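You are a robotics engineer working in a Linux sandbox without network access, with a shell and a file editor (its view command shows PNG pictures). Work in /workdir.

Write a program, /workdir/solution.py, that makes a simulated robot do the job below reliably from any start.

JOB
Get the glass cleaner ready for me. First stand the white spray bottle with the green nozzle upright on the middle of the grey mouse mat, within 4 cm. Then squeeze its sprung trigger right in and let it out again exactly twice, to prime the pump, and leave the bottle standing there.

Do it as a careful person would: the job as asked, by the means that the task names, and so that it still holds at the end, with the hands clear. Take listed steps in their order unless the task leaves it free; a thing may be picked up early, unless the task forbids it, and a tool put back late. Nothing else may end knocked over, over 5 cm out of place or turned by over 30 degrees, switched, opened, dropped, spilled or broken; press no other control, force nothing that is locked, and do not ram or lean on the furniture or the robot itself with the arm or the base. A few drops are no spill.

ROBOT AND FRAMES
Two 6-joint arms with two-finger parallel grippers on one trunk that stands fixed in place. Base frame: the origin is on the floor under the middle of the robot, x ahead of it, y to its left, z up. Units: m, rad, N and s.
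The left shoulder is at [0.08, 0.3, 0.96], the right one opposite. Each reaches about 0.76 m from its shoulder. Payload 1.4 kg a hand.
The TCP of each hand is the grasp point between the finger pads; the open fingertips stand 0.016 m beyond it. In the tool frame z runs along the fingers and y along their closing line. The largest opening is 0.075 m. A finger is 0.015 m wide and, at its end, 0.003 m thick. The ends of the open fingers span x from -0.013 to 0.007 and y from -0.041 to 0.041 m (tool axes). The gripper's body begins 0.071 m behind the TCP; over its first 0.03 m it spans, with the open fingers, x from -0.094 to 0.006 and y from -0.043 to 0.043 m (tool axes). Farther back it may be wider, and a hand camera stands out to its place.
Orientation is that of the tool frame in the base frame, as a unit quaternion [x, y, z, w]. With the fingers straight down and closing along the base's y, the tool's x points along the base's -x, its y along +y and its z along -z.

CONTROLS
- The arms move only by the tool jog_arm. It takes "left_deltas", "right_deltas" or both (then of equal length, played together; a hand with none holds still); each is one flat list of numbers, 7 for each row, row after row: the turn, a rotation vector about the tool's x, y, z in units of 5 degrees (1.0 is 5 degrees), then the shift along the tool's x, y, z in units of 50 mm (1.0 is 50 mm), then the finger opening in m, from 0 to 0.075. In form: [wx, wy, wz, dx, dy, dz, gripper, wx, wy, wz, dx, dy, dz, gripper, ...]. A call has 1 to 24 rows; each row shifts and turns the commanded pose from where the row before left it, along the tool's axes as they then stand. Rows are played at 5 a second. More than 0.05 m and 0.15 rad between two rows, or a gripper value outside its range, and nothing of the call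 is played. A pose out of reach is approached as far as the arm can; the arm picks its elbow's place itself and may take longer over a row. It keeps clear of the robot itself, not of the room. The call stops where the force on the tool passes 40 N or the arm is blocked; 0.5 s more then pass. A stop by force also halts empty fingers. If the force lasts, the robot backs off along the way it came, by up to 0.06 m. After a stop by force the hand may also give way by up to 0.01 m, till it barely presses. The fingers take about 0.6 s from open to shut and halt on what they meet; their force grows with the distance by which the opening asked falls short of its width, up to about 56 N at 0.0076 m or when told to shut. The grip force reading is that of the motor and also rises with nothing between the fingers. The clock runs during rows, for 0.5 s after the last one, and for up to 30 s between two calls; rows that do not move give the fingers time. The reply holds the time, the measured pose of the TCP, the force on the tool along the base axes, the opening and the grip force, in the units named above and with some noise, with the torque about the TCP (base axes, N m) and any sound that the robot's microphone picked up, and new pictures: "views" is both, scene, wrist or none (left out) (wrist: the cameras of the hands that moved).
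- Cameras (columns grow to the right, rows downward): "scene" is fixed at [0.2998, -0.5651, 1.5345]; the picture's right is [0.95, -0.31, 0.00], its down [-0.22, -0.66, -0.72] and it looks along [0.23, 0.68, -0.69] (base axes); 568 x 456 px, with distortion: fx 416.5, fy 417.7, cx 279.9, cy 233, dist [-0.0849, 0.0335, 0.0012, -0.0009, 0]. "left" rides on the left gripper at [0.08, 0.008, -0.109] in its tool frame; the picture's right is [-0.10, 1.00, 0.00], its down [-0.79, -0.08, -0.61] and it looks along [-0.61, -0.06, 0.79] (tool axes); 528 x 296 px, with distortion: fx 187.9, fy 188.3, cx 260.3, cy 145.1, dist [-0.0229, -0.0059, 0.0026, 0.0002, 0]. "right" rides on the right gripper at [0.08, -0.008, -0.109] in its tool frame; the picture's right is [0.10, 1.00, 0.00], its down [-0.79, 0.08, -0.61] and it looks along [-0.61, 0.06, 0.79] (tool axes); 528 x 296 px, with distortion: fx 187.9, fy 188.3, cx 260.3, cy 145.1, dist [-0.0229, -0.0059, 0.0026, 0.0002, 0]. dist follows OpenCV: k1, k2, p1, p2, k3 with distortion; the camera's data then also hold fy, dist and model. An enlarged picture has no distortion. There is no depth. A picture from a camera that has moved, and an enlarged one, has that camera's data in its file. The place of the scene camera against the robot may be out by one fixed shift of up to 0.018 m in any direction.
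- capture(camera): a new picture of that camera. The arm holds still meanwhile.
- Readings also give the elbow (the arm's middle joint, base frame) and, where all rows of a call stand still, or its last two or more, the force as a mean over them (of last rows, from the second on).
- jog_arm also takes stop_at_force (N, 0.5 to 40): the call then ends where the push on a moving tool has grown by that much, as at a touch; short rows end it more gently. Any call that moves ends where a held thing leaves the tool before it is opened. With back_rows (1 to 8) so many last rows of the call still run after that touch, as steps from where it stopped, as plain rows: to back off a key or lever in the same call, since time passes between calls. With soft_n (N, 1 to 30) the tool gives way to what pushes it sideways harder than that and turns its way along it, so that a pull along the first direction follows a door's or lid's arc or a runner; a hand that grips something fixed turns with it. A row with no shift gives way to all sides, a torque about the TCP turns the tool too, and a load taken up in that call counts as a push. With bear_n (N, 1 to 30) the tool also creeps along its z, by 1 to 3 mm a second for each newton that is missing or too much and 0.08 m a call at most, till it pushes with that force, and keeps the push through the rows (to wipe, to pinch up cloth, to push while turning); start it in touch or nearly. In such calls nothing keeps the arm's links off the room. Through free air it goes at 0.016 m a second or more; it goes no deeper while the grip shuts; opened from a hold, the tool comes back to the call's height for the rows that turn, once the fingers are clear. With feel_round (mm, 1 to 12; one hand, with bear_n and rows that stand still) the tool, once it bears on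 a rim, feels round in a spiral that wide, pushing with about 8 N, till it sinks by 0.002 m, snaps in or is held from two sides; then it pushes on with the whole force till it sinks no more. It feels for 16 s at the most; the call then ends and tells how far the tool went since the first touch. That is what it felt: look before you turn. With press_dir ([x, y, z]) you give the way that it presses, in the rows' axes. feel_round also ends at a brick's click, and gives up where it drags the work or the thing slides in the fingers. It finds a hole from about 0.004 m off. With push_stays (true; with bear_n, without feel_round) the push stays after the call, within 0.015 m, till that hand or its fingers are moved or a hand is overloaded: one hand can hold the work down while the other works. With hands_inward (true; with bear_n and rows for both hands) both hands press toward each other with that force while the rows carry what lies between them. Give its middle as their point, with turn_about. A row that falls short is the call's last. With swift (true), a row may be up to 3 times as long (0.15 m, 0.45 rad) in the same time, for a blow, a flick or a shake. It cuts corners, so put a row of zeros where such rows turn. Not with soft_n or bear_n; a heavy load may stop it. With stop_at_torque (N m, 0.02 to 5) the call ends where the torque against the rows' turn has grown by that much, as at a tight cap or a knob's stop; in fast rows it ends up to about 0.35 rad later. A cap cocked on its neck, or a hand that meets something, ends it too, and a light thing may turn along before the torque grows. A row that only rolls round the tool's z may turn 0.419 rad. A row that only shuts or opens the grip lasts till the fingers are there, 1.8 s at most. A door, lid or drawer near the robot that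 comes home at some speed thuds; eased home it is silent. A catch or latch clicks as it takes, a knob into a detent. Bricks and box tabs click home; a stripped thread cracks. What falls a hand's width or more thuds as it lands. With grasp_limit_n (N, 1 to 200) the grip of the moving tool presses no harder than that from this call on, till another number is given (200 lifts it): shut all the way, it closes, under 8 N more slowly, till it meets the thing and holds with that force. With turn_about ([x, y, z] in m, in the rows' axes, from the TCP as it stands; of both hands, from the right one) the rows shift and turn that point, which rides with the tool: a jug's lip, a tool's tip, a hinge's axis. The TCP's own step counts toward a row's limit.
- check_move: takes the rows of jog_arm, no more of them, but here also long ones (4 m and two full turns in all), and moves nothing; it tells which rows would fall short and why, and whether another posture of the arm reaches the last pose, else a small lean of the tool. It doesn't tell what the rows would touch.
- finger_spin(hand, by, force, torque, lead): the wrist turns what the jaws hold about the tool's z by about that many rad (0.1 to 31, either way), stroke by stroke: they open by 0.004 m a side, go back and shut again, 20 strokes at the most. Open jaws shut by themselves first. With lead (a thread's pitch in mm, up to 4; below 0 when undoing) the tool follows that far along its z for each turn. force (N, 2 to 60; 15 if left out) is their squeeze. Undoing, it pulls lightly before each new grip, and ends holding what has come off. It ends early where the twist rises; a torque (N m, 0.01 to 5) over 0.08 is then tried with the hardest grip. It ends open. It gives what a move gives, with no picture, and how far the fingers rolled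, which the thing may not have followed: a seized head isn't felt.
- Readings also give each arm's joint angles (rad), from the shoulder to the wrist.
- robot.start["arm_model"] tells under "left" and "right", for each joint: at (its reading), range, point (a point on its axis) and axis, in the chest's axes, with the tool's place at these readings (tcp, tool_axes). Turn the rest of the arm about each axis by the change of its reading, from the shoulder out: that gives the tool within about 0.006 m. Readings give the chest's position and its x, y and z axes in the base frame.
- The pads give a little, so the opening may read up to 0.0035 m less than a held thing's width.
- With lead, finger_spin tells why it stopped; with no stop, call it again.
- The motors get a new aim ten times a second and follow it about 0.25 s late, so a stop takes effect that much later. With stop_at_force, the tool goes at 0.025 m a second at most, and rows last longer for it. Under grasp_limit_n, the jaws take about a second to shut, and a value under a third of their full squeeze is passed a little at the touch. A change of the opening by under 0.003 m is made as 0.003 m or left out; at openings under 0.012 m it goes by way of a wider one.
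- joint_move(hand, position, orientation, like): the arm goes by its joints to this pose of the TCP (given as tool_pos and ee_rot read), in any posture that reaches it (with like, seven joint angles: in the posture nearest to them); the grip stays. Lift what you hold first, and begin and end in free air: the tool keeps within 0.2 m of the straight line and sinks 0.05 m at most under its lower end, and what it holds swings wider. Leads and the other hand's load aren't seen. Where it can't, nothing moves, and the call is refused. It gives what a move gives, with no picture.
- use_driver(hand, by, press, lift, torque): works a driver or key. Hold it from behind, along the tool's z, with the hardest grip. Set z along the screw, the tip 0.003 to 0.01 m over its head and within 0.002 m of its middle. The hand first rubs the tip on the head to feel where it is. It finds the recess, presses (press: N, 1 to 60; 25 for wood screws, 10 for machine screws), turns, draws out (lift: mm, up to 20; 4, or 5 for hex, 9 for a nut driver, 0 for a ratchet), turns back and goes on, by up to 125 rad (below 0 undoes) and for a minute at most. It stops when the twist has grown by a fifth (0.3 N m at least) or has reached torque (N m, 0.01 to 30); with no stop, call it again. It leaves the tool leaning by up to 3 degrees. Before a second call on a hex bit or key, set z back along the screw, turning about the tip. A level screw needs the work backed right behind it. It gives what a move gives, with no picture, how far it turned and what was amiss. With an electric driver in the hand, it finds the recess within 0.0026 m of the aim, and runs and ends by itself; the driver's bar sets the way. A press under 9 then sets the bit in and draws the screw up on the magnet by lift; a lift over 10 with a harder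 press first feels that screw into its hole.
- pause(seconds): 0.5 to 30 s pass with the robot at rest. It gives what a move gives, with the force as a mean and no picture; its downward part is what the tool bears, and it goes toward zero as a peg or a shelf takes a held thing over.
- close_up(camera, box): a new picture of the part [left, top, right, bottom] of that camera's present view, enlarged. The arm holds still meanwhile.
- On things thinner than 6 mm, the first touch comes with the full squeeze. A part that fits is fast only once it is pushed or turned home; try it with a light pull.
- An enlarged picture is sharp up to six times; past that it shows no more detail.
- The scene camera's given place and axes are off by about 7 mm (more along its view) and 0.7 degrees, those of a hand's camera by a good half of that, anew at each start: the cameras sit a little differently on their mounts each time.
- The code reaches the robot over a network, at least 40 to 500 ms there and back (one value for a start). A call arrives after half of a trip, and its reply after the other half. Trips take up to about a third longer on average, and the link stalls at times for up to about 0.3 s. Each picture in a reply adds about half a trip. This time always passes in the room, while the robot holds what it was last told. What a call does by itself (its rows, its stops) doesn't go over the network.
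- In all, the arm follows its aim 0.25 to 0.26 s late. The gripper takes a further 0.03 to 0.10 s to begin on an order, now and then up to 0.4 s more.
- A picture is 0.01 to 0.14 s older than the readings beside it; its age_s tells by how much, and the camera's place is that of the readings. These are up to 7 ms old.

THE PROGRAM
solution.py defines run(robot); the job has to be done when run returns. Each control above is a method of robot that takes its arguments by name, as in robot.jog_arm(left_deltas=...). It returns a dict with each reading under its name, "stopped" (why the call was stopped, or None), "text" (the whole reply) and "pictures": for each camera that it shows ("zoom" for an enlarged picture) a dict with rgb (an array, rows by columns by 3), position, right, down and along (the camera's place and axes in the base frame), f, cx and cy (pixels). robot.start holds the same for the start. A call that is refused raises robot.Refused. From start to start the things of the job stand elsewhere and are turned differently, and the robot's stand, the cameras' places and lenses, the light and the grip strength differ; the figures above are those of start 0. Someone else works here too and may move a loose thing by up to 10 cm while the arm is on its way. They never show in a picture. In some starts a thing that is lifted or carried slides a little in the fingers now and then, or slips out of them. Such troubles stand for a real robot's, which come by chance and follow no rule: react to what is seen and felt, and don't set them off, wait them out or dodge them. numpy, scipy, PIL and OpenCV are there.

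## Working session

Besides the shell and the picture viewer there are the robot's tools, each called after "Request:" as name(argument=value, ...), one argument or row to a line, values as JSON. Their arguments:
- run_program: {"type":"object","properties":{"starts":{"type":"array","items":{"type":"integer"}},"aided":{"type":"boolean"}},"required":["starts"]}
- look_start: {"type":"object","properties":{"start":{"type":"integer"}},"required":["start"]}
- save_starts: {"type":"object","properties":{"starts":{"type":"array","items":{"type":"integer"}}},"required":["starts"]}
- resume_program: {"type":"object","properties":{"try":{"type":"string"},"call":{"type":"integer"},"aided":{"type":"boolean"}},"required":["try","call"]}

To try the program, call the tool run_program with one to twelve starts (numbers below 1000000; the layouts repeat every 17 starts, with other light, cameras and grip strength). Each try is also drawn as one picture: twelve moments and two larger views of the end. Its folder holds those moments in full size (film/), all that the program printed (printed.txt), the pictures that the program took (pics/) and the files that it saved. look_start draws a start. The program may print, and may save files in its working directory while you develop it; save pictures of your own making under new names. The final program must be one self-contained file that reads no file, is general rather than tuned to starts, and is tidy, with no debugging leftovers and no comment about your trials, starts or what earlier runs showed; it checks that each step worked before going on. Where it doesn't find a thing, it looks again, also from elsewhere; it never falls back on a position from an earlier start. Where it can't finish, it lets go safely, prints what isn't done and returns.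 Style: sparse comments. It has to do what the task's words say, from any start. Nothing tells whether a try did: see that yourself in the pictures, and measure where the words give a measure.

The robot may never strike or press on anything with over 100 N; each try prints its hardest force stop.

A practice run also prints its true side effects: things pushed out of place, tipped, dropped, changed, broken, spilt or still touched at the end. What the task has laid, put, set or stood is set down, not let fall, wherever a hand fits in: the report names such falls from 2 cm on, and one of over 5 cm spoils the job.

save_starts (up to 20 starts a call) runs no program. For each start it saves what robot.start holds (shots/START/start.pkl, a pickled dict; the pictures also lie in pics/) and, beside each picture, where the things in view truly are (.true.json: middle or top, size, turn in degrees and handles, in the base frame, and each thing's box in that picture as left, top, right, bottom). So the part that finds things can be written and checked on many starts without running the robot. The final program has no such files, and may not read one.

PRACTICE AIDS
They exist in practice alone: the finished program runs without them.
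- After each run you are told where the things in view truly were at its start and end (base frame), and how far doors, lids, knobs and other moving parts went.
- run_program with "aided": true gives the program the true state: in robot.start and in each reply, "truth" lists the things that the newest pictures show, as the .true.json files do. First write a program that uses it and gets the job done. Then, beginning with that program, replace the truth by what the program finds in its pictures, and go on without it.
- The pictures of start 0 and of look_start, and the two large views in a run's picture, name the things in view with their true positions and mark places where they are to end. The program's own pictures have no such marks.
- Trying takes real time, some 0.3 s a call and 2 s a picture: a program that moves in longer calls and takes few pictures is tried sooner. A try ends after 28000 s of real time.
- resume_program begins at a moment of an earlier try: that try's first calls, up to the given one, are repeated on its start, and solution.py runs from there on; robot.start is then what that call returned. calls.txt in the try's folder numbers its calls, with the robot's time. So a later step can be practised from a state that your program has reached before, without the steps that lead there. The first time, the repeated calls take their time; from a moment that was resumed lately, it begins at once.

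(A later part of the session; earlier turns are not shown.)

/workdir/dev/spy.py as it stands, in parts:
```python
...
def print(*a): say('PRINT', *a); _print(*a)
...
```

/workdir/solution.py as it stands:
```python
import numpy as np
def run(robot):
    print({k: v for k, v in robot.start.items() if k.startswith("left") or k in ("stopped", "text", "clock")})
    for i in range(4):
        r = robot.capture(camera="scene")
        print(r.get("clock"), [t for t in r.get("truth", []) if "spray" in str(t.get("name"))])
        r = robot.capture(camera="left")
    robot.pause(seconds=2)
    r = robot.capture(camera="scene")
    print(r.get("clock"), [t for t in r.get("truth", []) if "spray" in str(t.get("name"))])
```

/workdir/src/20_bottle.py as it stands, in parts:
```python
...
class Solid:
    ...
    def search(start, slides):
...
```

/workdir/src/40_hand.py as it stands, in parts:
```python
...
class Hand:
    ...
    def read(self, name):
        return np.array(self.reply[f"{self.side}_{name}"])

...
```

```bash
cd /workdir; cp dev/final_v3.py solution.py; cat src/20_bottle.py src/30_fingers.py; ls dev; cat dev/spy.py
```

```text
# ---------------------------------------------------------------- the bottle
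# Its frame: origin under the neck, x the way the nozzle points, z up. Profiles are in mm.

COLLAR = np.array([0, 0, 0.216])
SEARCH = 20
NOZZLE = [(45, 251.5), (57.8, 251.5), (57.8, 266.2), (45, 266.2)]
TRIGGER = [[(39.2, 199.6), (44.3, 200.3), (46.9, 219), (40.2, 220.7)],
           [(40.2, 220.7), (46.9, 219), (40.2, 246), (31.4, 244)]]
HEAD = [[(-14.8, 237.2), (12, 238.3), (44.5, 248.7), (43.3, 269.7), (-23.1, 266.2), (-31.1, 260.3), (-33.4, 254.3)],
        [(-14.8, 237.2), (-33.4, 254.3), (-39.7, 229.5), (-34.1, 224.9)]]
FLASK = [(207.4, 13.6, 13.6, 2), (188, 13.6, 13.6, 2), (175, 14.8, 14.7, 2.5), (158, 24.1, 20.5, 2.4),
         (140, 33.8, 21.3, 2.5), (120, 44.3, 26.1, 2.4), (100, 52.8, 29.1, 3), (5, 52.8, 29.1, 3)]
FAR_SPREAD = np.array([0.05, 0.05, 0.002, DEG, DEG, 1])
FOOT_SPREAD = np.array([0.03, 0.03, 0.02, 1.5 * DEG, 1.5 * DEG, 0.1])
NEAR_SPREAD = np.array([0.05, 0.05, 0.05, 4 * DEG, 4 * DEG, 1])
TRACK_SPREAD = np.array([0.005, 0.005, 0.005, 1.5 * DEG, 1.5 * DEG, 3 * DEG])
HELD_SPREAD = np.array([0.008, 0.008, 0.008, 5 * DEG, 5 * DEG, 8 * DEG])
SMALL_SLIDES = ((-4, 4), (-6, 6), (-4, 4), (-6, 6))
LARGE_SLIDES = ((-6, 2, 10), (0, 11, 22), (0, 9), (-24, -12, 0, 12, 24))


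class Solid:
    """A convex part; edges of weight 0 only hide what lies behind."""

    def __init__(self, points, teal=False, weight=1.0):
        hull = ConvexHull(points)
        self.points, self.teal, self.weight = points[hull.vertices], teal, weight
        self.planes = np.unique(hull.equations.round(6), axis=0)


def rings(*levels):
    """Rounded sections, each given as height, half length, half width and squareness."""
    t = np.arange(24) * np.pi / 12
    c, s = np.cos(t), np.sin(t)
    return MM * np.vstack([np.c_[np.c_[a * c, b * s] / (abs(c) ** n + abs(s) ** n)[:, None] ** (1 / n), np.full(24, h)]
                           for h, a, b, n in levels])


def slab(profile, half, bevel):
    profile = np.array(profile, float)
    along = unit(np.roll(profile, -1, 0) - profile)
    inner = profile + 1.4 * bevel * unit(along - np.roll(along, 1, 0))
    layers = [(profile, half - bevel), (profile, bevel - half), (inner, half), (inner, -half)]
    return MM * np.vstack([np.c_[p[:, 0], np.full(len(p), y), p[:, 1]] for p, y in layers])


BOTTLE = [
    Solid(rings((207.4, 16.5, 16.5, 2), (225.7, 16.5, 16.5, 2)), teal=True),
    Solid(rings((225.7, 10.5, 10.5, 2), (241, 10.5, 10.5, 2)), teal=True, weight=0.5),
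    Solid(slab(NOZZLE, 7.9, 0.6), teal=True),
    *(Solid(slab(profile, 6.8, 0.6), teal=True) for profile in TRIGGER),
    *(Solid(slab(profile, 11.6, 1), weight=0.6) for profile in HEAD),
    *(Solid(rings(*pair), weight=0.5) for pair in zip(FLASK[:-2], FLASK[1:])),
    Solid(rings(*FLASK[-2:]), weight=0),
]
WITH_FOOT = BOTTLE[:-1] + [Solid(rings(*FLASK[-2:]))]


def first_hit(parts, view, pose, pixels):
    """Index of the part seen at each pixel, or -1."""
    eye = apply(inverse(pose), view.eye)
    rays = (view.rays(pixels) @ pose[:3, :3]).astype(np.float32)
    nearest, index = np.full(rays.shape[:-1], np.inf), np.full(rays.shape[:-1], -1)
    for i, part in enumerate(parts):
        planes = part.planes.astype(np.float32)
        rate = rays @ planes[:, :3].T + np.float32(1e-9)
        t = -(planes[:, :3] @ eye + planes[:, 3]).astype(np.float32) / rate
        enter, leave = np.where(rate < 0, t, 0).max(-1), np.where(rate > 0, t, np.inf).min(-1)
        hit = (enter < leave) & (enter < nearest)
        nearest[hit], index[hit] = enter[hit], i
    return index


def teal_parts(parts):
    return np.array([part.teal for part in parts] + [False])


def silhouette(parts, view, pose):
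    """Model points on the visible outlines, with their normals, teal side and weight."""
    scale = view.scale(apply(pose, COLLAR))
    points, normals, owner = [], [], []
    for i, part in enumerate(parts):
        if not part.weight:
            continue
        pixels = view.project(apply(pose, part.points))
        ring = cv2.convexHull(pixels.astype(np.float32), returnPoints=False).ravel()
        ring = np.r_[ring, ring[0]]
        sides = np.diff(pixels[ring], axis=0)
        run = np.r_[0, np.cumsum(np.linalg.norm(sides, axis=1))]
        spacing = max(1.5, 1.6 * MM * scale)
        at = np.arange(spacing / 2, run[-1], spacing)
        k = np.searchsorted(run, at) - 1
        t = ((at - run[k]) / (run[k + 1] - run[k]))[:, None]
        points.append(part.points[ring[k]] * (1 - t) + part.points[ring[k + 1]] * t)
        normals.append(unit(sides[k])[:, ::-1] * [1, -1])
        owner.append(np.full(len(at), i))
    points, normals, owner = np.vstack(points), np.vstack(normals), np.concatenate(owner)
    pixels = view.project(apply(pose, points))
    inner, outer = first_hit(parts, view, pose, np.stack([pixels - s * scale * MM * normals for s in (0.5, -1.0)]))
    teal = teal_parts(parts)
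    teal_side = teal[inner].astype(int) - teal[outer]
    keep = (inner == owner) & ((teal_side != 0) | (outer < 0)) & view.shows(pixels)
    weight = np.array([part.weight for part in parts])[owner]
    return points[keep], normals[keep], teal_side[keep], weight[keep]


def head_patch(view, pose, margin=0):
    """A grid of pixels, about 2.5 mm apart, that covers the head."""
    collar = apply(pose, COLLAR)
    step = 2.5 * MM * view.scale(collar)
    ticks = np.arange(-30 - margin, 31 + margin) * step
    return view.project(collar) + np.stack(np.meshgrid(ticks, ticks), -1), step


def teal_overlap(view, pose):
    grid, _ = head_patch(view, pose)
    shown = view.shows(grid)
    model, seen = teal_parts(BOTTLE)[first_hit(BOTTLE, view, pose, grid)] * shown, sample(view.teal, grid) * shown
    return 2 * (model * seen).sum() / (model.sum() + seen.sum() + 5)


def refine_bottle(view, pose, prior, spread, parts, reaches=(6, 6, 4, 4, 2.5, 2.5, 1.5, 1.5)):
    """Fit the bottle to the picture; returns its pose and the share of its outline that fits."""
    scale = view.scale(apply(pose, COLLAR))
    reaches = [max(3, int(r * MM * scale)) for r in reaches]
    return fit_edges(view, lambda T: silhouette(parts, view, T), pose, prior, COLLAR, spread, reaches)


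def slid_onto_edges(view, pose, parts, span):
    """The pose, shifted across and along the line of sight by up to span to where its outline meets most edges."""
    collar = apply(pose, COLLAR)
    points, normals, _, weight = silhouette(parts, view, pose)
    if len(points) < 12:
        return pose
    middle, scale = view.project(collar), view.scale(collar)
    light = cv2.GaussianBlur(np.log(view.rgb.mean(-1) + 15), (0, 0), 0.8 * MM * scale)
    ticks = np.arange(-span, span + MM, 1.5 * MM) * scale
    shifts = np.stack(np.meshgrid(ticks, ticks), -1).reshape(-1, 1, 2)
    guesses = []
    for nearer in np.linspace(-span, span, 5):
        zoom = 1 + nearer / np.linalg.norm(collar - view.eye)
        pixels = middle + zoom * (view.project(apply(pose, points)) - middle) + shifts
        outside, inside = (sample(light, pixels + s * MM * scale * normals) for s in (1, -1))
        marks = np.tanh(5 * np.abs(outside - inside)) @ weight
        place = view.eye + view.rays(middle + shifts[marks.argmax(), 0]) * np.linalg.norm(collar - view.eye) / zoom
        guesses.append((marks.max(), shifted(pose, place - collar)))
    return max(guesses, key=lambda g: g[0])[1]


def track_bottle(view, prior, parts):
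    """The bottle within some 2 cm of where it is expected, and the share of its outline that fits."""
    plain = refine_bottle(view, prior, prior, TRACK_SPREAD, parts)
    slid = refine_bottle(view, slid_onto_edges(view, prior, parts, 0.02), prior, TRACK_SPREAD, parts)
    return slid if slid[1] > plain[1] + 0.04 else plain


def slid_bottle(view, pose, ahead, parts_at):
    """The bottle between fingers that point ahead, where it may have tipped, sunk, crept out and turned."""
    def fit(guess, *reaches):
        return refine_bottle(view, guess, guess, HELD_SPREAD, parts_at(guess), *reaches)

    def search(start, slides):
        neck, rough = apply(start, COLLAR - 0.02 * UP), []
        for tip, sink, creep, turn in product(*slides):
            R = rot(tip * DEG * np.cross(UP, ahead))
            guess = frame(R, neck - R @ neck + creep * MM * ahead) @ start
            rough.append(fit(guess @ frame(rot(turn * DEG * UP), -sink * MM * UP), (7, 5, 3, 2)))
        rough.sort(key=lambda f: -f[1])
        return max((fit(guess) for guess, _ in rough[:5]), key=lambda f: f[1])

    fits = [fit(pose), search(pose, SMALL_SLIDES)]
    if max(share for _, share in fits) < 0.65:
        fits.append(search(pose, LARGE_SLIDES))
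        fits.append(search(fits[-1][0], SMALL_SLIDES))
    return max(fits, key=lambda f: f[1])


def standing(foot, yaw):
    return frame(rot(yaw * UP), foot)


def match_head(view, collar, yaws, zooms):
    """Coarse guesses, best first, for a bottle whose collar is near a point."""
    teal = teal_parts(BOTTLE)
    grid, _ = head_patch(view, standing(collar - COLLAR, 0))
    wide, step = head_patch(view, standing(collar - COLLAR, 0), margin=SEARCH)
    middle = view.project(collar)
    blurred = cv2.GaussianBlur(view.teal, (0, 0), 0.5 * step)
    seen = [sample(blurred, middle + (wide - middle) * zoom) for zoom in zooms]
    guesses = []
    for yaw in yaws:
        model = teal[first_hit(BOTTLE, view, standing(collar - COLLAR, yaw), grid)].astype(np.float32)
        model = cv2.GaussianBlur(model, (0, 0), 0.6)
        for zoom, patch in zip(zooms, seen):
            _, mark, _, at = cv2.minMaxLoc(cv2.matchTemplate(patch, model, cv2.TM_CCORR_NORMED))
            ray = view.rays(middle + (np.array(at) - SEARCH) * step * zoom)
            guesses.append((mark, standing(view.eye + ray * np.linalg.norm(collar - view.eye) / zoom - COLLAR, yaw)))
    return sorted(guesses, key=lambda g: -g[0])


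def teal_blobs(view):
    """The thickest spot of each teal patch, with its radius, biggest first."""
    mask = (view.teal > 0.45).astype(np.uint8)
    count, labels = cv2.connectedComponents(mask)
    depth = cv2.distanceTransform(cv2.morphologyEx(mask, cv2.MORPH_CLOSE, np.ones((3, 3), np.uint8)), cv2.DIST_L2, 5)
    blobs = []
    for i in range(1, count):
        here = np.where(labels == i, depth, 0)
        blobs.append((np.argwhere(here > 0.95 * here.max())[0, ::-1].astype(float), float(here.max())))
    return sorted((b for b in blobs if b[1] > 1.8), key=lambda b: -b[1])


def likely_bottles(view, collars, zooms):
    """The best few coarse guesses that differ from each other."""
    yaws = np.arange(-180, 180, 15) * DEG
    guesses = sorted((g for c in collars for g in match_head(view, c, yaws, zooms)), key=lambda g: -g[0])
    picked = []
    for mark, pose in guesses:
        if mark > 0.75 * guesses[0][0] and len(picked) < 6 and all(
                abs(wrap(heading(pose[:, 0]) - heading(p[:, 0]))) > 20 * DEG or gap(pose, p) > 0.03 for p in picked):
            picked.append(pose)
    return picked


def best_bottle(view, guesses, spread):
    """The guess that fits best once refined, and its mark from 0 to 1."""
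    fits = [refine_bottle(view, pose, pose, spread, BOTTLE) for pose in guesses]
    fits = [(pose, (share + teal_overlap(view, pose)) / 2) for pose, share in fits]
    return max(fits, key=lambda fit: fit[1], default=(None, 0.0))


def at_height(view, ray, height):
    return view.eye + ray * (height - view.eye[2]) / min(ray[2], -0.02)


def bottle_from_afar(view):
    """The standing bottle in a picture from above. Its foot gives its place, as that shares the mat's plane."""
    collars = []
    for pixel, radius in teal_blobs(view):
        collar = at_height(view, view.rays(pixel), DESK + COLLAR[2])
        if 0.25 < collar[0] < 0.95 and abs(collar[1]) < 0.65 and 5 * MM < radius / view.scale(collar) < 22 * MM:
            collars.append(collar)
    pose, mark = best_bottle(view, likely_bottles(view, collars[:8], [1.0]), FAR_SPREAD)
    if pose is None:
        return None, 0.0
    pose, _ = refine_bottle(view, pose, pose, FOOT_SPREAD, WITH_FOOT, (8, 8, 6, 6, 4, 4, 3, 3))
    return standing(at_height(view, pose[:3, 3] - view.eye, MAT_TOP), heading(pose[:, 0])), mark


def bottle_from_near(view, expected):
    """The standing bottle in a picture of a hand's camera, at its expected place or elsewhere."""
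    collars = []
    for pixel, radius in teal_blobs(view)[:3]:
        ray = view.rays(pixel)
        collar = view.eye + ray * view.f[0] * 0.011 / radius / (ray @ view.pose[:3, 2])
        if abs(collar[2] - DESK - COLLAR[2]) < 0.15 and np.linalg.norm(collar - view.eye) < 0.8:
            collars.append(collar)
    nearby = match_head(view, apply(expected, COLLAR), [heading(expected[:, 0])], [0.9, 1.0, 1.1])
    guesses = [pose for _, pose in nearby] + likely_bottles(view, collars, 1.12 ** np.arange(-3, 7))
    return best_bottle(view, guesses, NEAR_SPREAD)


# ---------------------------------------------------------------- the fingers
# A finger's outline as its camera sees it, in the tool frame, with y counted from the inner face.

FINGER = MM * np.array([(6.5, 19.2, -42), (6.5, 11.7, -24), (6.5, 6.7, -12), (6.5, 4.1, 3), (6.5, 1.9, 14.8),
                        (4.6, 0, 16.4), (-4.9, 0, 16.6), (-10.4, 0, 12), (-25.2, 0, -8), (-37.7, 0, -28)])
FINGER_ROOT = MM * np.array([(6.5, 19, -68), (6.5, 0, -68), (-58, 0, -58)])
PALM = MM * np.array([(x, y, z) for x in (-94, 8) for y in (-43, 43) for z in (-100, -62)])


def finger_outlines(opening):
    return [(FINGER + [0, opening / 2, 0]) * [1, side, 1] for side in (1, -1)]


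def hand_solids(pose, opening):
    roots = [(FINGER_ROOT + [0, opening / 2, 0]) * [1, side, 1] for side in (1, -1)]
    shapes = [np.vstack(pair) for pair in zip(finger_outlines(opening), roots)] + [PALM]
    return [Solid(apply(pose, shape), weight=0) for shape in shapes]


def finger_edges(view, pose, opening):
    points, normals = [], []
    for chain, side in zip(finger_outlines(opening), (1, -1)):
        pixels = view.project(apply(pose, chain))
        for i, along in enumerate(np.diff(pixels, axis=0)):
            n = max(2, int(np.linalg.norm(along) / 3))
            points.append(np.linspace(chain[i], chain[i + 1], 2 * n + 1)[1::2])
            normals.append(np.tile(side * unit(along)[::-1] * [-1, 1], (n, 1)))
    points, normals = np.vstack(points), np.vstack(normals)
    keep = view.shows(view.project(apply(pose, points)))
    return points[keep], normals[keep], np.zeros(keep.sum()), np.ones(keep.sum())


def fingers_in(view, opening):
    """Where the fingers are in a view posed in the tool frame, and the share of their outline that fits."""
    points, normals, _, _ = finger_edges(view, np.eye(4), opening)
    pixels, tips = view.project(points), np.array([0, 0, 0.01])
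    scale = view.scale(tips)
    light = cv2.GaussianBlur(np.log(view.rgb[..., :2].mean(-1) + 15), (0, 0), 0.4 * MM * scale)
    ticks = np.arange(-12, 12.1, 0.6) * MM * scale
    shifts = np.stack(np.meshgrid(ticks, ticks), -1).reshape(-1, 1, 2)
    outside, inside = (sample(light, pixels + shifts + s * MM * scale * normals) for s in (1, -1))
    shift = shifts[np.tanh(4 * (outside - inside)).mean(1).argmax(), 0]
    pose = frame(p=view.pose[:3, :2] @ shift / scale)
    reaches = [max(3, int(r * MM * scale)) for r in (3, 2.5, 2, 1.5, 1, 1)]
    spread = np.array([0.004] * 3 + [0.4 * DEG] * 3)
    return fit_edges(view, lambda T: finger_edges(view, T, opening), pose, np.eye(4), view.eye, spread, reaches)


arm0.py
brief.py
e1.py
e2.py
f20.png
f2009.png
final_v1.py
final_v2.py
final_v3.py
fing.py
finger.json
fitfing.py
fitmodel.py
fitmodel2.py
fits.pkl
fric.py
inj_late.py
inj_move.py
inj_view.py
kin.py
lib.py
params.json
params2.json
reach.py
rect.py
sheet.py
spy.py
stiff.py
stiff2.py
t0.py
t1.py
t_afar.py
t_all.py
t_alt.py
t_false.py
t_false2.py
t_foot.py
t_foot2.py
t_held.py
t_lay.py
t_mat.py
t_near.py
t_noise.py
t_plan.py
t_rel.py
t_round.py
t_sag.py
t_scene.py
t_teal.py
t_top.py
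t_track.py
t_wrist.py
tracks.py
x1.py
x2.py
x3.py
x4.py
xbase.py


# ======== development only
import pickle, traceback
np.set_printoptions(precision=1, suppress=True, linewidth=200)
LOG = []; TRUTH = {}; _F = []
def say(*a):
    _F.append(' '.join(str(x) for x in a))
class Spy:
    def __init__(s, robot): s.r = robot; s.start = robot.start; s.Refused = robot.Refused; s.n = 0; s.note(robot.start)
    def note(s, r):
        for t in r.get('truth') or []: TRUTH[t['name']] = t
    def __getattr__(s, name):
        def call(**kw):
            r = getattr(s.r, name)(**kw); s.note(r); s.n += 1
            if name == 'jog_arm':
                h = 'left' if 'left_deltas' in kw else 'right'; d = np.reshape(kw[h + '_deltas'], (-1, 7))
                say(f"#{s.n} t{r['clock']:.0f} {h[0]} n{len(d)}", 'p', np.array(r[h + '_tool_pos']) * 1000, 'F', np.array(r[h + '_wrist_force']),
                    f"w{1000 * r[h + '_grip_width']:.1f}/{1000 * d[-1, 6]:.0f} f{r[h + '_finger_force']:.0f}", {k: v for k, v in kw.items() if 'deltas' not in k and k != 'press_dir'} or '', r['stopped'] or '',
                    r['text'][r['text'].lower().find('sound'):][:60] if 'sound' in r['text'].lower() else '')
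            elif r.get('pictures'):
                m = [t for k, t in TRUTH.items() if 'mat' in k]; b = TRUTH.get('spray bottle'); g = TRUTH.get('spray bottle trigger')
                if b and r.get('truth'): say(f'#{s.n}   true', np.array(b['centre']) * 1000, 'yaw', (b['yaw'] + 360) % 360 - 180, 'tilt', b.get('tilt'), 'trig', g and g.get('now'), 'mat', m and np.array(m[0].get('centre', m[0].get('top')))[:2] * 1000)
            LOG.append(dict(n=s.n, name=name, kw=kw, r=r))
            return r
        return call
def _wrap(owner, name, show):
    f = owner[name] if isinstance(owner, dict) else getattr(owner, name)
    def g(*a, **k):
        r = f(*a, **k); show(r, *a, **k); return r
    owner.__setitem__(name, g) if isinstance(owner, dict) else setattr(owner, name, g)
def _pose(T): return 'None' if T is None else f'{T[:3, 3] * 1000} {np.degrees(heading(T[:, 0])):.0f}'
def _rel(h, B):
    D = inverse(B) @ h.pose; z = unit(D[:3, 2] * [1, 1, 0]); return f'hand {np.array([-D[:3, 3] @ z, np.cross(z, D[:3, 3])[2], D[2, 3]]) * 1000} yaw {np.degrees(heading(D[:, 2])):.1f} pitch {-np.degrees(D[2, 2]):.1f} roll {np.degrees(D[2, 1]):.1f}'
_H = [None]
_wrap(Hand, 'locate', lambda r, h, *a, **k: say('  locate', _pose(r), _rel(h, r), 'lean', np.degrees(h.lean)))
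_wrap(Hand, 'look', lambda v, h, *a, **k: (LOG[-1].update(pose=v.pose, hand=h.pose, w=h.width, bottle=a[0]), _H.__setitem__(0, h)))
_wrap(globals(), 'track_bottle', lambda r, v, b, p: (say(f'  track {r[1]:.2f}', _rel(_H[0], r[0])), LOG.append(dict(name='track', prior=b, fit=r, a=()))))
_wrap(globals(), 'fingers_in', lambda r, *a: say(f'  fingers {r[1]:.2f}', r[0][:3, 3] * 1000))
_wrap(globals(), 'bottle_from_near', lambda r, v, e: say(f'  near {r[1]:.2f}'))
_wrap(globals(), 'bottle_from_afar', lambda r, v: say(f'  afar {r[1]:.2f}', _pose(r[0])))
_wrap(globals(), 'mat_in', lambda r, v, *a: say(f'  mat {r[1]:.2f}', _pose(r[0])))
_wrap(Job, 'carry_plan', lambda r, j, *a: say('plan', r[0].side, 'grip %.0f turn %.0f' % (np.degrees(r[1]), np.degrees(r[2])), 'from', _pose(j.bottle)))
_wrap(Job, 'way_left', lambda r, j: say('  way', r * 1000))
_wrap(globals(), 'slid_bottle', lambda r, v, b, *a: (say(f'  slid {r[1]:.2f}', _rel(_H[0], r[0])), LOG.append(dict(name='track', prior=b, fit=r, a=()))))
_wrap(Hand, 'check_hold', lambda r, h, b: say('  held foot', (h.pose @ r)[:3, 3] * 1000, 'tilt', np.degrees((h.pose @ r)[:2, 2]), 'off', (h.aim - h.pose)[:3, 3] * 1000))
_print = print
def print(*a): say('PRINT', *a); _print(*a)
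_run = run
def run(robot):
    try: _run(Spy(robot))
    except Exception: say(traceback.format_exc()); print(traceback.format_exc()[-120:])
    open('spy.txt', 'w').write('\n'.join(_F) + '\n')
    pickle.dump(LOG, open('log.pkl', 'wb'))
```

```bash
cd /workdir; ls runs; ls runs/035_start2009 runs/036_start2009 runs/037_start2009; cat runs/035_start2009/solution.py | tail -40; cat runs/035_start2009/printed.txt | cut -c1-300 | head -20;  cat runs/036_start2009/printed.txt | cut -c1-300 | head -20
```

```text
002_start1
002_start3
003_start1
003_start13
004_start1
005_start0
005_start10
005_start11
005_start14
005_start15
005_start16
005_start3
005_start4
005_start5
005_start6
005_start8
005_start9
008_start1
009_start1
010_start1
011_start1
012_start1
013_start1
014_start1
015_start1
016_start1
017_start0
017_start11
017_start14
017_start3
017_start6
017_start9
018_start0
018_start11
018_start14
018_start2
018_start3
018_start4
019_start17
019_start31
019_start34
019_start48
020_start17
021_start34
022_start34
023_start0
023_start13
023_start14
023_start2
023_start34
023_start48
024_start69
024_start71
024_start72
024_start73
024_start74
024_start75
025_start0
025_start34
025_start75
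026_start76
026_start77
026_start78
026_start79
026_start80
026_start82
026_start83
026_start84
027_start0
027_start11
027_start21
027_start42
027_start6
028_start11
028_start21
028_start6
029_start1
029_start10
029_start12
029_start3
029_start4
029_start8
030_start100
030_start101
030_start102
030_start103
030_start104
030_start105
031_start106
031_start107
031_start108
031_start109
031_start110
031_start111
031_start112
031_start113
031_start114
031_start115
031_start116
031_start117
032_start112
032_start115
032_start116
032_start75
033_start2
033_start5
033_start7
033_start9
034_start2001
034_start2002
034_start2003
034_start2004
034_start2005
034_start2006
034_start2007
034_start2008
034_start2009
034_start2010
034_start2011
034_start2012
035_start2009
036_start2009
037_start115
037_start14
037_start19
037_start20
037_start2009
037_start31
038_start115
038_start14
038_start19
038_start20
039_start3400
039_start3401
039_start3402
039_start3403
039_start3404
039_start3405
039_start3406
039_start3407
039_start3413
039_start3414
039_start3415
039_start3416
040_start3400
runs/035_start2009:
calls.txt
film
film.png
log.pkl
pics
printed.txt
solution.py
spy.txt

runs/036_start2009:
calls.txt
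film
film.png
pics
printed.txt
solution.py

runs/037_start2009:
calls.txt
film
film.png
log.pkl
pics
printed.txt
solution.py
spy.txt
            return r
        return call
def _wrap(owner, name, show):
    f = owner[name] if isinstance(owner, dict) else getattr(owner, name)
    def g(*a, **k):
        r = f(*a, **k); show(r, *a, **k); return r
    owner.__setitem__(name, g) if isinstance(owner, dict) else setattr(owner, name, g)
def _pose(T): return 'None' if T is None else f'{T[:3, 3] * 1000} {np.degrees(heading(T[:, 0])):.0f}'
def _rel(h, B):
    D = inverse(B) @ h.pose; z = unit(D[:3, 2] * [1, 1, 0]); return f'hand {np.array([-D[:3, 3] @ z, np.cross(z, D[:3, 3])[2], D[2, 3]]) * 1000} yaw {np.degrees(heading(D[:, 2])):.1f} pitch {-np.degrees(D[2, 2]):.1f} roll {np.degrees(D[2, 1]):.1f}'
_H = [None]
_wrap(Hand, 'locate', lambda r, h, *a, **k: say('  locate', _pose(r), _rel(h, r), 'lean', np.degrees(h.lean)))
_wrap(Hand, 'look', lambda v, h, *a, **k: (LOG[-1].update(pose=v.pose, hand=h.pose, w=h.width, bottle=a[0]), _H.__setitem__(0, h)))
_wrap(globals(), 'track_bottle', lambda r, v, b, p: (say(f'  track {r[1]:.2f}', _rel(_H[0], r[0])), LOG.append(dict(name='track', prior=b, fit=r, a=()))))
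_wrap(globals(), 'fingers_in', lambda r, *a: say(f'  fingers {r[1]:.2f}', r[0][:3, 3] * 1000))
_wrap(globals(), 'bottle_from_near', lambda r, v, e: say(f'  near {r[1]:.2f}'))
_wrap(globals(), 'bottle_from_afar', lambda r, v: say(f'  afar {r[1]:.2f}', _pose(r[0])))
_wrap(globals(), 'mat_in', lambda r, v, *a: say(f'  mat {r[1]:.2f}', _pose(r[0])))
_wrap(Job, 'carry_plan', lambda r, j, *a: say('plan', r[0].side, 'grip %.0f turn %.0f' % (np.degrees(r[1]), np.degrees(r[2])), 'from', _pose(j.bottle)))
_wrap(Job, 'way_left', lambda r, j: say('  way', r * 1000))
_wrap(globals(), 'slid_bottle', lambda r, v, b, *a: (say(f'  slid {r[1]:.2f}', _rel(_H[0], r[0])), LOG.append(dict(name='track', prior=b, fit=r, a=()))))
_wrap(Hand, 'check_hold', lambda r, h, b: say('  held foot', (h.pose @ r)[:3, 3] * 1000, 'tilt', np.degrees((h.pose @ r)[:2, 2]), 'off', (h.aim - h.pose)[:3, 3] * 1000))
_print = print
def print(*a): say('PRINT', *a); _print(*a)
_run = run
def run(robot):
    try: _run(Spy(robot))
    except Exception: say(traceback.format_exc()); print(traceback.format_exc()[-120:])
    open('spy.txt', 'w').write('\n'.join(_F) + '\n')
    pickle.dump(LOG, open('log.pkl', 'wb'))

_lg = Job.let_go
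def _stop(self):
    if self.busy is not None:
        for cam in ('scene', self.busy.side): self.robot.capture(camera=cam)
        say('LAST', self.busy.reply['text'])
        _lg(self)
        for cam in ('scene', 'right'): self.robot.capture(camera=cam)
        raise SystemError('end')
Job.let_go = _stop
self.let_go()
    ~~~~~~~~~~~^^
  File "solution.py", line 1129, in _stop
    raise SystemError('end')
SystemError: end

clock: 42.0
left_tool_pos: [0.2788, 0.6115, 1.0394]
left_ee_rot: [-0.325, 0.631, 0.327, 0.624]
left_wrist_force: [1.0, 1.3, -0.5]
left_wrist_torque: [0.0, 0.0, 0.04]
left_grip_width: 0.0749
left_finger_force: 0.1
left_joint angles: [-0.958, -0.398, 0.0, 2.697, -0.719, 1.573, -0.007]
left_elbow: [0.013, 0.2331, 1.203]
right_tool_pos: [0.66, -0.0947, 1.1468]
right_ee_rot: [0.129, 0.565, 0.02, 0.815]
right_wrist_force: [1.6, -0.1, 2.7]
right_wrist_torque: [-0.02, -0.03, 0.0]
right_grip_width: 0.0
right_finger_force: 33.0
right_joint angles: [0.489, 0.639, 0.0, 1.454, -0.944, 2.215, -0.016]
right_elbow: [0.2169, -0.2169, 1.1721]
right joints allow a turn about the tool's z of: [1.92, -1.92]
chest position: [-0.0001, 0.0001, 0.96]
chest axes: [[1.0, 0.0, 0.0], [0.0, 1.0, 0.0], [0.0, 0.0, 1.0]]
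```

```bash
cd /workdir; python3 - <<'EOF'
import glob,re
for f in sorted(glob.glob('runs/0[23]*/spy.txt')):
    L=open(f).read().split('\n')
    for i,l in enumerate(L):
        if re.match(r'#\d+ t\d+ . n24',l) and 'w2' in l or ('left the tool' in l and l.startswith('#')):
            # find previous slid and next slid
            prev=next((L[j] for j in range(i,-1,-1) if 'slid' in L[j]),'')
            nxt=next((L[j] for j in range(i,min(len(L),i+8)) if 'slid' in L[j]),'')
            m=re.search(r'w(\S+) f(\d+)',l)
            print(f[5:-8].ljust(14),prev[12:].strip().ljust(62),'->',nxt[7:].strip().ljust(66),m[0], 'LOST' if 'left the tool' in l else '')
EOF
```

```text
023_start0     hand [  3.8  -0.2 185.5] yaw 89.7 pitch -3.2 roll -0.1         -> 0.76 hand [  7.2  -0.6 185.6] yaw 89.9 pitch -7.6 roll -0.5        w29.7/0 f56 
024_start69    hand [  5.1  -0.3 181. ] yaw 48.4 pitch -5.6 roll -1.7         -> 0.73 hand [  7.3  -0.1 184.9] yaw 45.7 pitch -11.3 roll -0.2       w29.7/0 f58 
026_start76    hand [  3.8  -0.5 182.6] yaw -70.1 pitch -3.4 roll 0.2         -> 0.75 hand [  4.2  -0.9 183.4] yaw -65.1 pitch -11.8 roll -1.3      w29.8/0 f54 
026_start76    hand [  3.8  -0.6 183.1] yaw -66.0 pitch -14.4 roll -1.1       -> 0.66 hand [  3.6  -0.5 185.7] yaw -65.3 pitch -20.0 roll -0.8      w29.5/0 f52 
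026_start76    hand [  3.5  -0.4 185.8] yaw -65.6 pitch -20.2 roll -0.7       -> 0.67 hand [  3.5  -0.4 185.6] yaw -65.7 pitch -20.3 roll -0.8      w29.6/0 f53 
026_start82    hand [  4.8  -0.1 183.2] yaw -34.7 pitch -4.8 roll 0.3         -> 0.74 hand [  6.9  -0.2 187.6] yaw -29.9 pitch -11.1 roll -0.2      w29.3/0 f60 
026_start82    hand [  7.7  -0.2 186.7] yaw -32.7 pitch -12.4 roll -0.2       -> 0.73 hand [  8.   -0.2 186. ] yaw -32.7 pitch -12.9 roll -0.2      w29.5/0 f60 
026_start83    hand [  5.4  -0.2 180.2] yaw -48.7 pitch -5.5 roll 1.7         -> 0.69 hand [  9.7  -0.1 187.2] yaw -48.2 pitch -13.6 roll 0.5       w29.0/0 f51 
026_start83    hand [ 10.1  -0.1 186.6] yaw -47.8 pitch -15.4 roll 0.5        -> 0.68 hand [ 10.   -0.  186.3] yaw -47.9 pitch -17.4 roll 0.4       w29.0/0 f51 
026_start84    hand [  6.1  -0.4 181.1] yaw 43.9 pitch -5.4 roll -1.4         -> 0.69 hand [  7.5  -0.4 183.8] yaw 45.4 pitch -10.9 roll -0.7       w29.8/0 f56 
028_start21    hand [  5.6  -0.1 184.7] yaw 94.5 pitch -2.5 roll 0.2          -> 0.72 hand [  5.5  -0.1 184.7] yaw 94.9 pitch -4.1 roll 0.3         w29.9/0 f59 
028_start21    hand [  5.5  -0.2 184.8] yaw 95.1 pitch -6.4 roll 0.4          -> 0.76 hand [  5.6  -0.1 184.6] yaw 95.2 pitch -6.8 roll 0.3         w29.9/0 f58 
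029_start10    hand [  4.2   0.1 184.5] yaw -94.8 pitch -3.8 roll 0.0         -> 0.75 hand [  7.7   0.6 187.2] yaw -98.9 pitch -9.7 roll 1.0        w29.4/0 f48 
029_start12    hand [  4.6  -0.4 183.6] yaw 65.2 pitch -4.6 roll -0.1         -> 0.78 hand [  6.4  -0.2 184.3] yaw 63.5 pitch -9.6 roll -0.1        w29.7/0 f53 
029_start12    hand [  6.4  -0.3 184.4] yaw 63.4 pitch -10.1 roll -0.0        -> 0.76 hand [  6.2  -0.3 184.4] yaw 63.3 pitch -10.6 roll -0.0       w29.7/0 f52 
029_start8     hand [  3.9  -0.  184.9] yaw -75.2 pitch -3.3 roll 0.8         -> 0.81 hand [  5.2  -0.3 184.5] yaw -78.4 pitch -8.6 roll 0.1        w29.8/0 f52 
032_start115   hand [  8.2  -0.2 181.4] yaw 41.5 pitch -4.0 roll -2.0         -> 0.67 hand [ 16.8   0.1 188.3] yaw 33.4 pitch -15.2 roll 0.9        w28.5/0 f60 
033_start2     hand [  6.    0.3 184.6] yaw -99.0 pitch -3.7 roll -0.4        -> 0.76 hand [  6.2   0.6 185.3] yaw -100.5 pitch -5.1 roll 0.1       w29.8/0 f59 
037_start115   hand [  6.8   0.  180.8] yaw 44.3 pitch -5.3 roll -1.3         -> 0.64 hand [  9.3  -0.2 186.6] yaw 44.4 pitch -11.0 roll 0.1        w29.4/0 f55 
037_start31    hand [  5.9  -0.3 182.3] yaw -59.8 pitch -4.5 roll -0.1        -> 0.75 hand [  6.8  -0.1 184.3] yaw -62.4 pitch -8.4 roll 0.3        w29.7/0 f60 
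037_start31    hand [  7.3  -0.5 185.3] yaw -62.3 pitch -8.8 roll -0.5        -> 0.76 hand [  6.7  -0.  184.5] yaw -62.5 pitch -10.3 roll 0.2       w29.7/0 f60 
```

```bash
cd /workdir; python3 - <<'EOF'
import glob,re
for f in sorted(glob.glob('runs/0[23]*/spy.txt')):
    L=open(f).read().split('\n')
    for i,l in enumerate(L):
        if 'held foot' in l:
            j=i-1
            s=L[j]
            m=re.search(r'hand \[(.*?)\] yaw\s*(\S+) pitch\s*(\S+)',s)
            if not m: continue
            v=[float(x) for x in m[1].split()]
            if v[0]>10 or v[2]>190:
                mv=next((L[k] for k in range(i,-1,-1) if re.match(r'#\d+ t',L[k])),'')
                print(f[5:-8].ljust(14),s.strip().ljust(72),mv[:90])
        if 'left the tool' in l and l.startswith('#'): print(f,l[:170])
EOF
```

```text
023_start0     slid 0.33 hand [ -2.2  -1.  201.6] yaw 62.6 pitch 0.7 roll -4.4          #18 t60 l n24 p [ 486.1  275.8 1032.7] F [ 2.2 -0.5  1.7] w35.0/0 f56   
023_start0     slid 0.35 hand [ -7.4  -2.2 204.9] yaw 61.2 pitch 4.3 roll -4.6          #21 t73 l n4 p [ 503.9  272.8 1033.5] F [-2.   0.1 -0.5] w35.0/0 f56   
023_start0     slid 0.39 hand [ -5.8  -0.7 203.8] yaw 60.8 pitch 5.3 roll -1.4          #26 t97 l n24 p [ 484.1  269.9 1034.5] F [-0.2  0.1  2.5] w34.3/0 f56   
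023_start0     slid 0.39 hand [ -5.2  -0.3 203.9] yaw 60.5 pitch 1.9 roll -1.5          #29 t111 l n4 p [ 484.   271.1 1033.1] F [ 0.   1.5 -1.4] w34.3/0 f56   
023_start34    slid 0.37 hand [  0.4  -1.6 193.3] yaw 66.0 pitch 22.0 roll -2.6         #18 t50 l n24 p [ 498.8  296.2 1030.4] F [-3.1  0.6  5.4] w32.9/0 f56   
023_start34    slid 0.42 hand [ -0.2  -1.3 199. ] yaw 51.5 pitch 8.7 roll -2.2          #21 t62 l n4 p [ 511.1  298.5 1031. ] F [-3.6  0.  -2.5] w32.9/0 f56   
023_start34    slid 0.72 hand [ 11.5   0.1 206. ] yaw 82.9 pitch -13.2 roll -1.6        #26 t83 l n24 p [ 497.8  292.4 1031.9] F [-0.9  0.7  1.8] w32.6/0 f56   
023_start34    slid 0.69 hand [ 11.4   0.1 205.9] yaw 83.1 pitch -13.8 roll -1.2        #28 t91 l n6 p [ 471.1  287.3 1029.6] F [-1.1  1.2  0.5] w32.4/0 f56   
023_start34    slid 0.68 hand [ 11.4   0.2 206. ] yaw 82.9 pitch -13.6 roll -1.2        #30 t99 l n2 p [ 469.7  287.6 1029.9] F [ 1.8  1.  -0.1] w32.4/0 f56   
023_start34    slid 0.69 hand [ 11.4   0.1 206.1] yaw 82.9 pitch -13.6 roll -1.1        #32 t106 l n2 p [ 469.4  287.5 1029.8] F [ 1.5  0.2 -0.7] w32.4/0 f56   
023_start34    slid 0.69 hand [ 11.3   0.1 206.1] yaw 82.8 pitch -13.6 roll -1.1        #34 t113 l n2 p [ 469.3  287.3 1029.9] F [ 2.   1.  -2.3] w32.4/0 f56   
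023_start34    slid 0.69 hand [ 11.4   0.1 205.9] yaw 82.9 pitch -13.9 roll -0.9        #39 t129 l n24 p [ 488.8  278.3 1031.1] F [-0.4  1.4  1.3] w32.4/0 f56   
023_start34    slid 0.69 hand [ 11.3   0.1 206.1] yaw 82.7 pitch -13.7 roll -0.8        #41 t137 l n4 p [ 482.   277.5 1029.4] F [ 0.6  0.6 -3.2] w32.4/0 f56   
023_start34    slid 0.69 hand [ 11.4   0.1 205.9] yaw 82.6 pitch -13.7 roll -0.8        #43 t144 l n2 p [ 481.4  277.3 1029.2] F [ 1.   2.2 -0.4] w32.4/0 f56   
023_start34    slid 0.68 hand [ 11.3   0.1 206. ] yaw 82.6 pitch -13.6 roll -0.8        #45 t151 l n2 p [ 480.8  277.2 1029.2] F [ 3.5  0.6 -1.2] w32.4/0 f56   
023_start34    slid 0.69 hand [ 11.4   0.1 205.9] yaw 82.6 pitch -13.6 roll -0.8        #47 t159 l n2 p [ 480.6  277.  1029.1] F [2.1 1.1 0. ] w32.4/0 f56   
024_start73    slid 0.67 hand [  0.1  -0.6 191.3] yaw 82.0 pitch -5.5 roll -0.6         #17 t53 r n24 p [ 487.3  182.4 1021.2] F [0.9 1.2 1.7] w32.0/0 f60   
024_start73    slid 0.68 hand [  0.1  -0.6 191.2] yaw 82.0 pitch -5.5 roll -0.7         #19 t58 r n4 p [ 484.9  183.7 1020. ] F [1.5 0.4 3.1] w31.9/0 f60   
024_start75    slid 0.59 hand [  6.6  -0.5 205.8] yaw 89.4 pitch -17.8 roll -3.3        #17 t42 r n24 p [ 502.8   99.3 1021.5] F [ 1.5 -0.1  2.9] w33.3/0 f52   
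024_start75    slid 0.63 hand [  6.4  -0.4 205.6] yaw 89.5 pitch -18.8 roll -3.2        #19 t58 r n7 p [ 466.5  103.6 1020. ] F [ 0.7 -0.1  1.8] w33.0/0 f52   
024_start75    slid 0.63 hand [  6.5  -0.5 205.4] yaw 89.9 pitch -18.8 roll -3.1        #21 t76 r n3 p [ 459.1  100.3 1019.6] F [ 0.8 -0.4  2.1] w33.0/0 f52   
024_start75    slid 0.65 hand [  6.3  -0.4 205.4] yaw 89.8 pitch -19.4 roll -2.9        #25 t98 r n24 p [ 464.5  101.5 1021.6] F [-2.4 -3.4 -4.6] w33.0/0 f52   
024_start75    slid 0.67 hand [  6.8  -0.4 205.4] yaw 88.7 pitch -17.1 roll -2.7        #27 t116 r n5 p [ 453.1   98.7 1019.7] F [ 5.3  3.6 -2.6] w33.0/0 f52   
024_start75    slid 0.65 hand [  6.9  -0.4 205.5] yaw 88.0 pitch -16.2 roll -2.6        #31 t124 r n24 p [ 449.8   98.6 1022.6] F [  2.2  -0.7 -10.3] w33.0/0 f52   
024_start75    slid 0.67 hand [  6.9  -0.3 205.5] yaw 87.9 pitch -16.3 roll -2.6        #33 t129 r n6 p [ 417.6   92.1 1021.5] F [ 5.4  7.4 -8.9] w33.0/0 f52   
025_start34    slid 0.66 hand [ -3.4  -0.2 204.5] yaw 100.9 pitch -18.2 roll -0.8       #18 t46 r n24 p [ 504.1  296.7 1024.8] F [3.6 4.8 0.7] w32.2/0 f56   
025_start34    slid 0.68 hand [ -2.5  -0.2 202.4] yaw 102.2 pitch -18.4 roll -2.0       #20 t63 r n6 p [ 469.4  269.7 1025.7] F [ 5.5  9.7 -2.2] w32.2/0 f56   
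025_start75    slid 0.64 hand [  6.7  -0.6 209.4] yaw 98.3 pitch -16.7 roll -7.9        #17 t41 r n24 p [ 503.6   97.1 1025.2] F [ 1.4 -0.2  3.6] w34.3/0 f52   
025_start75    slid 0.67 hand [  6.7  -0.8 209.5] yaw 99.4 pitch -17.0 roll -8.5        #19 t58 r n8 p [ 466.4  116.6 1023.4] F [ 0.3 -0.4  2. ] w34.3/0 f52   
025_start75    slid 0.67 hand [  6.7  -0.7 209.6] yaw 99.2 pitch -17.1 roll -8.4        #21 t62 r n3 p [ 459.6  115.9 1023.3] F [ 0.4 -1.2  2.2] w34.3/0 f52   
026_start77    slid 0.65 hand [  3.4  -0.2 205.5] yaw 101.8 pitch -13.9 roll -0.1       #18 t48 r n24 p [ 546.8  131.2 1022.2] F [-1.1  1.5  3.9] w32.7/0 f52   
026_start77    slid 0.63 hand [  3.3  -0.2 205.3] yaw 101.8 pitch -14.4 roll -0.3       #20 t64 r n4 p [ 525.   125.5 1021.5] F [0.5 1.5 0.9] w32.4/0 f52   
026_start79    slid 0.61 hand [ -1.9  -1.2 205.6] yaw 108.1 pitch -15.2 roll -3.5       #18 t54 r n24 p [ 594.9  168.5 1010. ] F [2.4 2.4 0.3] w32.8/0 f52   
026_start79    slid 0.63 hand [ -2.4  -1.  206.9] yaw 110.6 pitch -15.6 roll -3.6       #20 t70 r n5 p [ 563.7  164.7 1008.7] F [ 5.6  5.2 -2.1] w32.5/0 f51   
026_start80    slid 0.67 hand [  5.9   0.  198.4] yaw 78.0 pitch -11.8 roll 1.9         #17 t44 r n24 p [531.  146.5 997.5] F [0.6 0.2 1.7] w32.5/0 f52   
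026_start80    slid 0.70 hand [  5.6  -0.1 198.3] yaw 78.3 pitch -13.0 roll 1.5         #19 t59 r n4 p [516.8 135.5 996. ] F [ 2.6  2.1 -1.3] w32.5/0 f52   
026_start80    slid 0.71 hand [  5.7  -0.  198.3] yaw 78.3 pitch -12.3 roll 1.5         #21 t63 r n3 p [509.8 133.7 994.8] F [ 1.1 -0.1  1.3] w32.5/0 f52   
026_start83    slid 0.70 hand [ 10.2  -0.3 186.6] yaw -48.2 pitch -14.9 roll 0.6        #20 t53 r n4 p [ 520.3  116.8 1017.8] F [0.2 0.2 2.6] w29.0/0 f52   
026_start83    slid 0.68 hand [ 10.1  -0.1 186.6] yaw -47.8 pitch -15.4 roll 0.5        #22 t57 r n3 p [ 514.1  111.9 1015.8] F [-0.1 -0.2  2.2] w29.0/0 f51   
028_start21    slid 0.63 hand [  3.3  -0.1 206.1] yaw 100.0 pitch -15.4 roll 0.1        #57 t125 r n24 p [ 579.2  187.8 1014.1] F [3.7 3.6 0.9] w32.5/0 f60   
028_start21    slid 0.65 hand [  3.2  -0.3 206.4] yaw 100.5 pitch -16.6 roll -0.3       #59 t135 r n5 p [ 548.6  169.  1012.2] F [ 5.4  5.5 -2.9] w32.5/0 f60   
028_start21    slid 0.67 hand [  3.2  -0.3 206.4] yaw 101.1 pitch -16.2 roll -0.5       #61 t138 r n3 p [ 541.   171.4 1012. ] F [ 0.5 -0.8 -0.5] w32.5/0 f60   
029_start10    slid 0.71 hand [ -1.5   0.5 192. ] yaw -82.5 pitch -7.1 roll 0.8         #42 t111 l n24 p [ 553.7  207.2 1002. ] F [ 1.3 -0.7  0.1] w32.1/0 f51   
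029_start10    slid 0.74 hand [ -1.8   0.5 192.2] yaw -82.1 pitch -7.4 roll 0.6         #44 t116 l n4 p [ 541.3  203.6 1000.9] F [0.7 0.9 1.2] w31.9/0 f51   
029_start10    slid 0.73 hand [ -2.5   0.5 192.7] yaw -81.8 pitch -8.4 roll 0.2         #48 t127 l n24 p [ 559.9  206.  1001.6] F [-1.5 -0.3  0.9] w31.9/0 f51   
029_start10    slid 0.74 hand [ -2.5   0.4 192.6] yaw -81.7 pitch -8.5 roll 0.2         #50 t132 l n4 p [ 555.1  206.4 1000.8] F [ 0.9 -0.7  1.7] w31.9/0 f51   
032_start115   slid 0.67 hand [ 16.8   0.1 188.3] yaw 33.4 pitch -15.2 roll 0.9         #17 t50 r n24 p [ 486.4  222.9 1009.9] F [-2.7 -4.   0.2] w28.5/0 f60   
032_start115   slid 0.63 hand [ 15.6  -0.6 190.9] yaw 34.8 pitch -15.3 roll 0.7         #19 t61 r n5 p [ 454.3  207.6 1007.1] F [ 2.4  2.6 -1.4] w28.5/0 f60   
033_start5     slid 0.65 hand [  7.8  -1.2 196.4] yaw 70.7 pitch -10.2 roll -5.5        #26 t76 r n24 p [ 480.9  175.4 1029. ] F [-1.8 -2.8  0.4] w32.6/0 f60   
033_start5     slid 0.74 hand [  8.3  -1.6 196.6] yaw 71.2 pitch -9.5 roll -5.9         #28 t91 r n5 p [ 461.1  186.8 1024.8] F [ 0.  -1.2  0.8] w32.6/0 f60   
037_start2009  slid 0.70 hand [ 10.4   0.3 196.8] yaw -67.0 pitch -14.7 roll 2.8        #45 t117 r n24 p [ 499.8   85.1 1009.2] F [-1.2 -2.4  2.7] w32.4/0 f59   
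037_start2009  slid 0.73 hand [ 11.1   0.2 196.3] yaw -67.1 pitch -14.1 roll 3.0        #47 t127 r n4 p [ 483.2   67.  1004.9] F [ 0.3 -0.1  2.7] w32.4/0 f59   
037_start2009  slid 0.73 hand [  1.4   0.6 209.6] yaw -107.9 pitch -18.3 roll 7.7       #68 t181 r n24 p [ 501.6   98.3 1017.2] F [-2.7 -1.2  2.1] w34.2/0 f59   
037_start2009  slid 0.78 hand [  1.6   0.5 209.3] yaw -107.6 pitch -18.1 roll 7.3       #70 t193 r n7 p [ 490.9   56.1 1018. ] F [-0.3  0.3  1.5] w33.8/0 f59   
038_start14    slid 0.65 hand [  7.8   0.  207.9] yaw -100.3 pitch -15.0 roll 2.2       #41 t120 r n24 p [ 519.3  220.9 1031.6] F [-0.7  0.3  5.1] w32.8/0 f60   
038_start14    slid 0.73 hand [  8.3  -0.3 207.3] yaw -100.3 pitch -16.0 roll 1.1       #43 t132 r n5 p [ 501.8  198.8 1029.9] F [ 3.2  2.7 -0.7] w32.6/0 f60   
```

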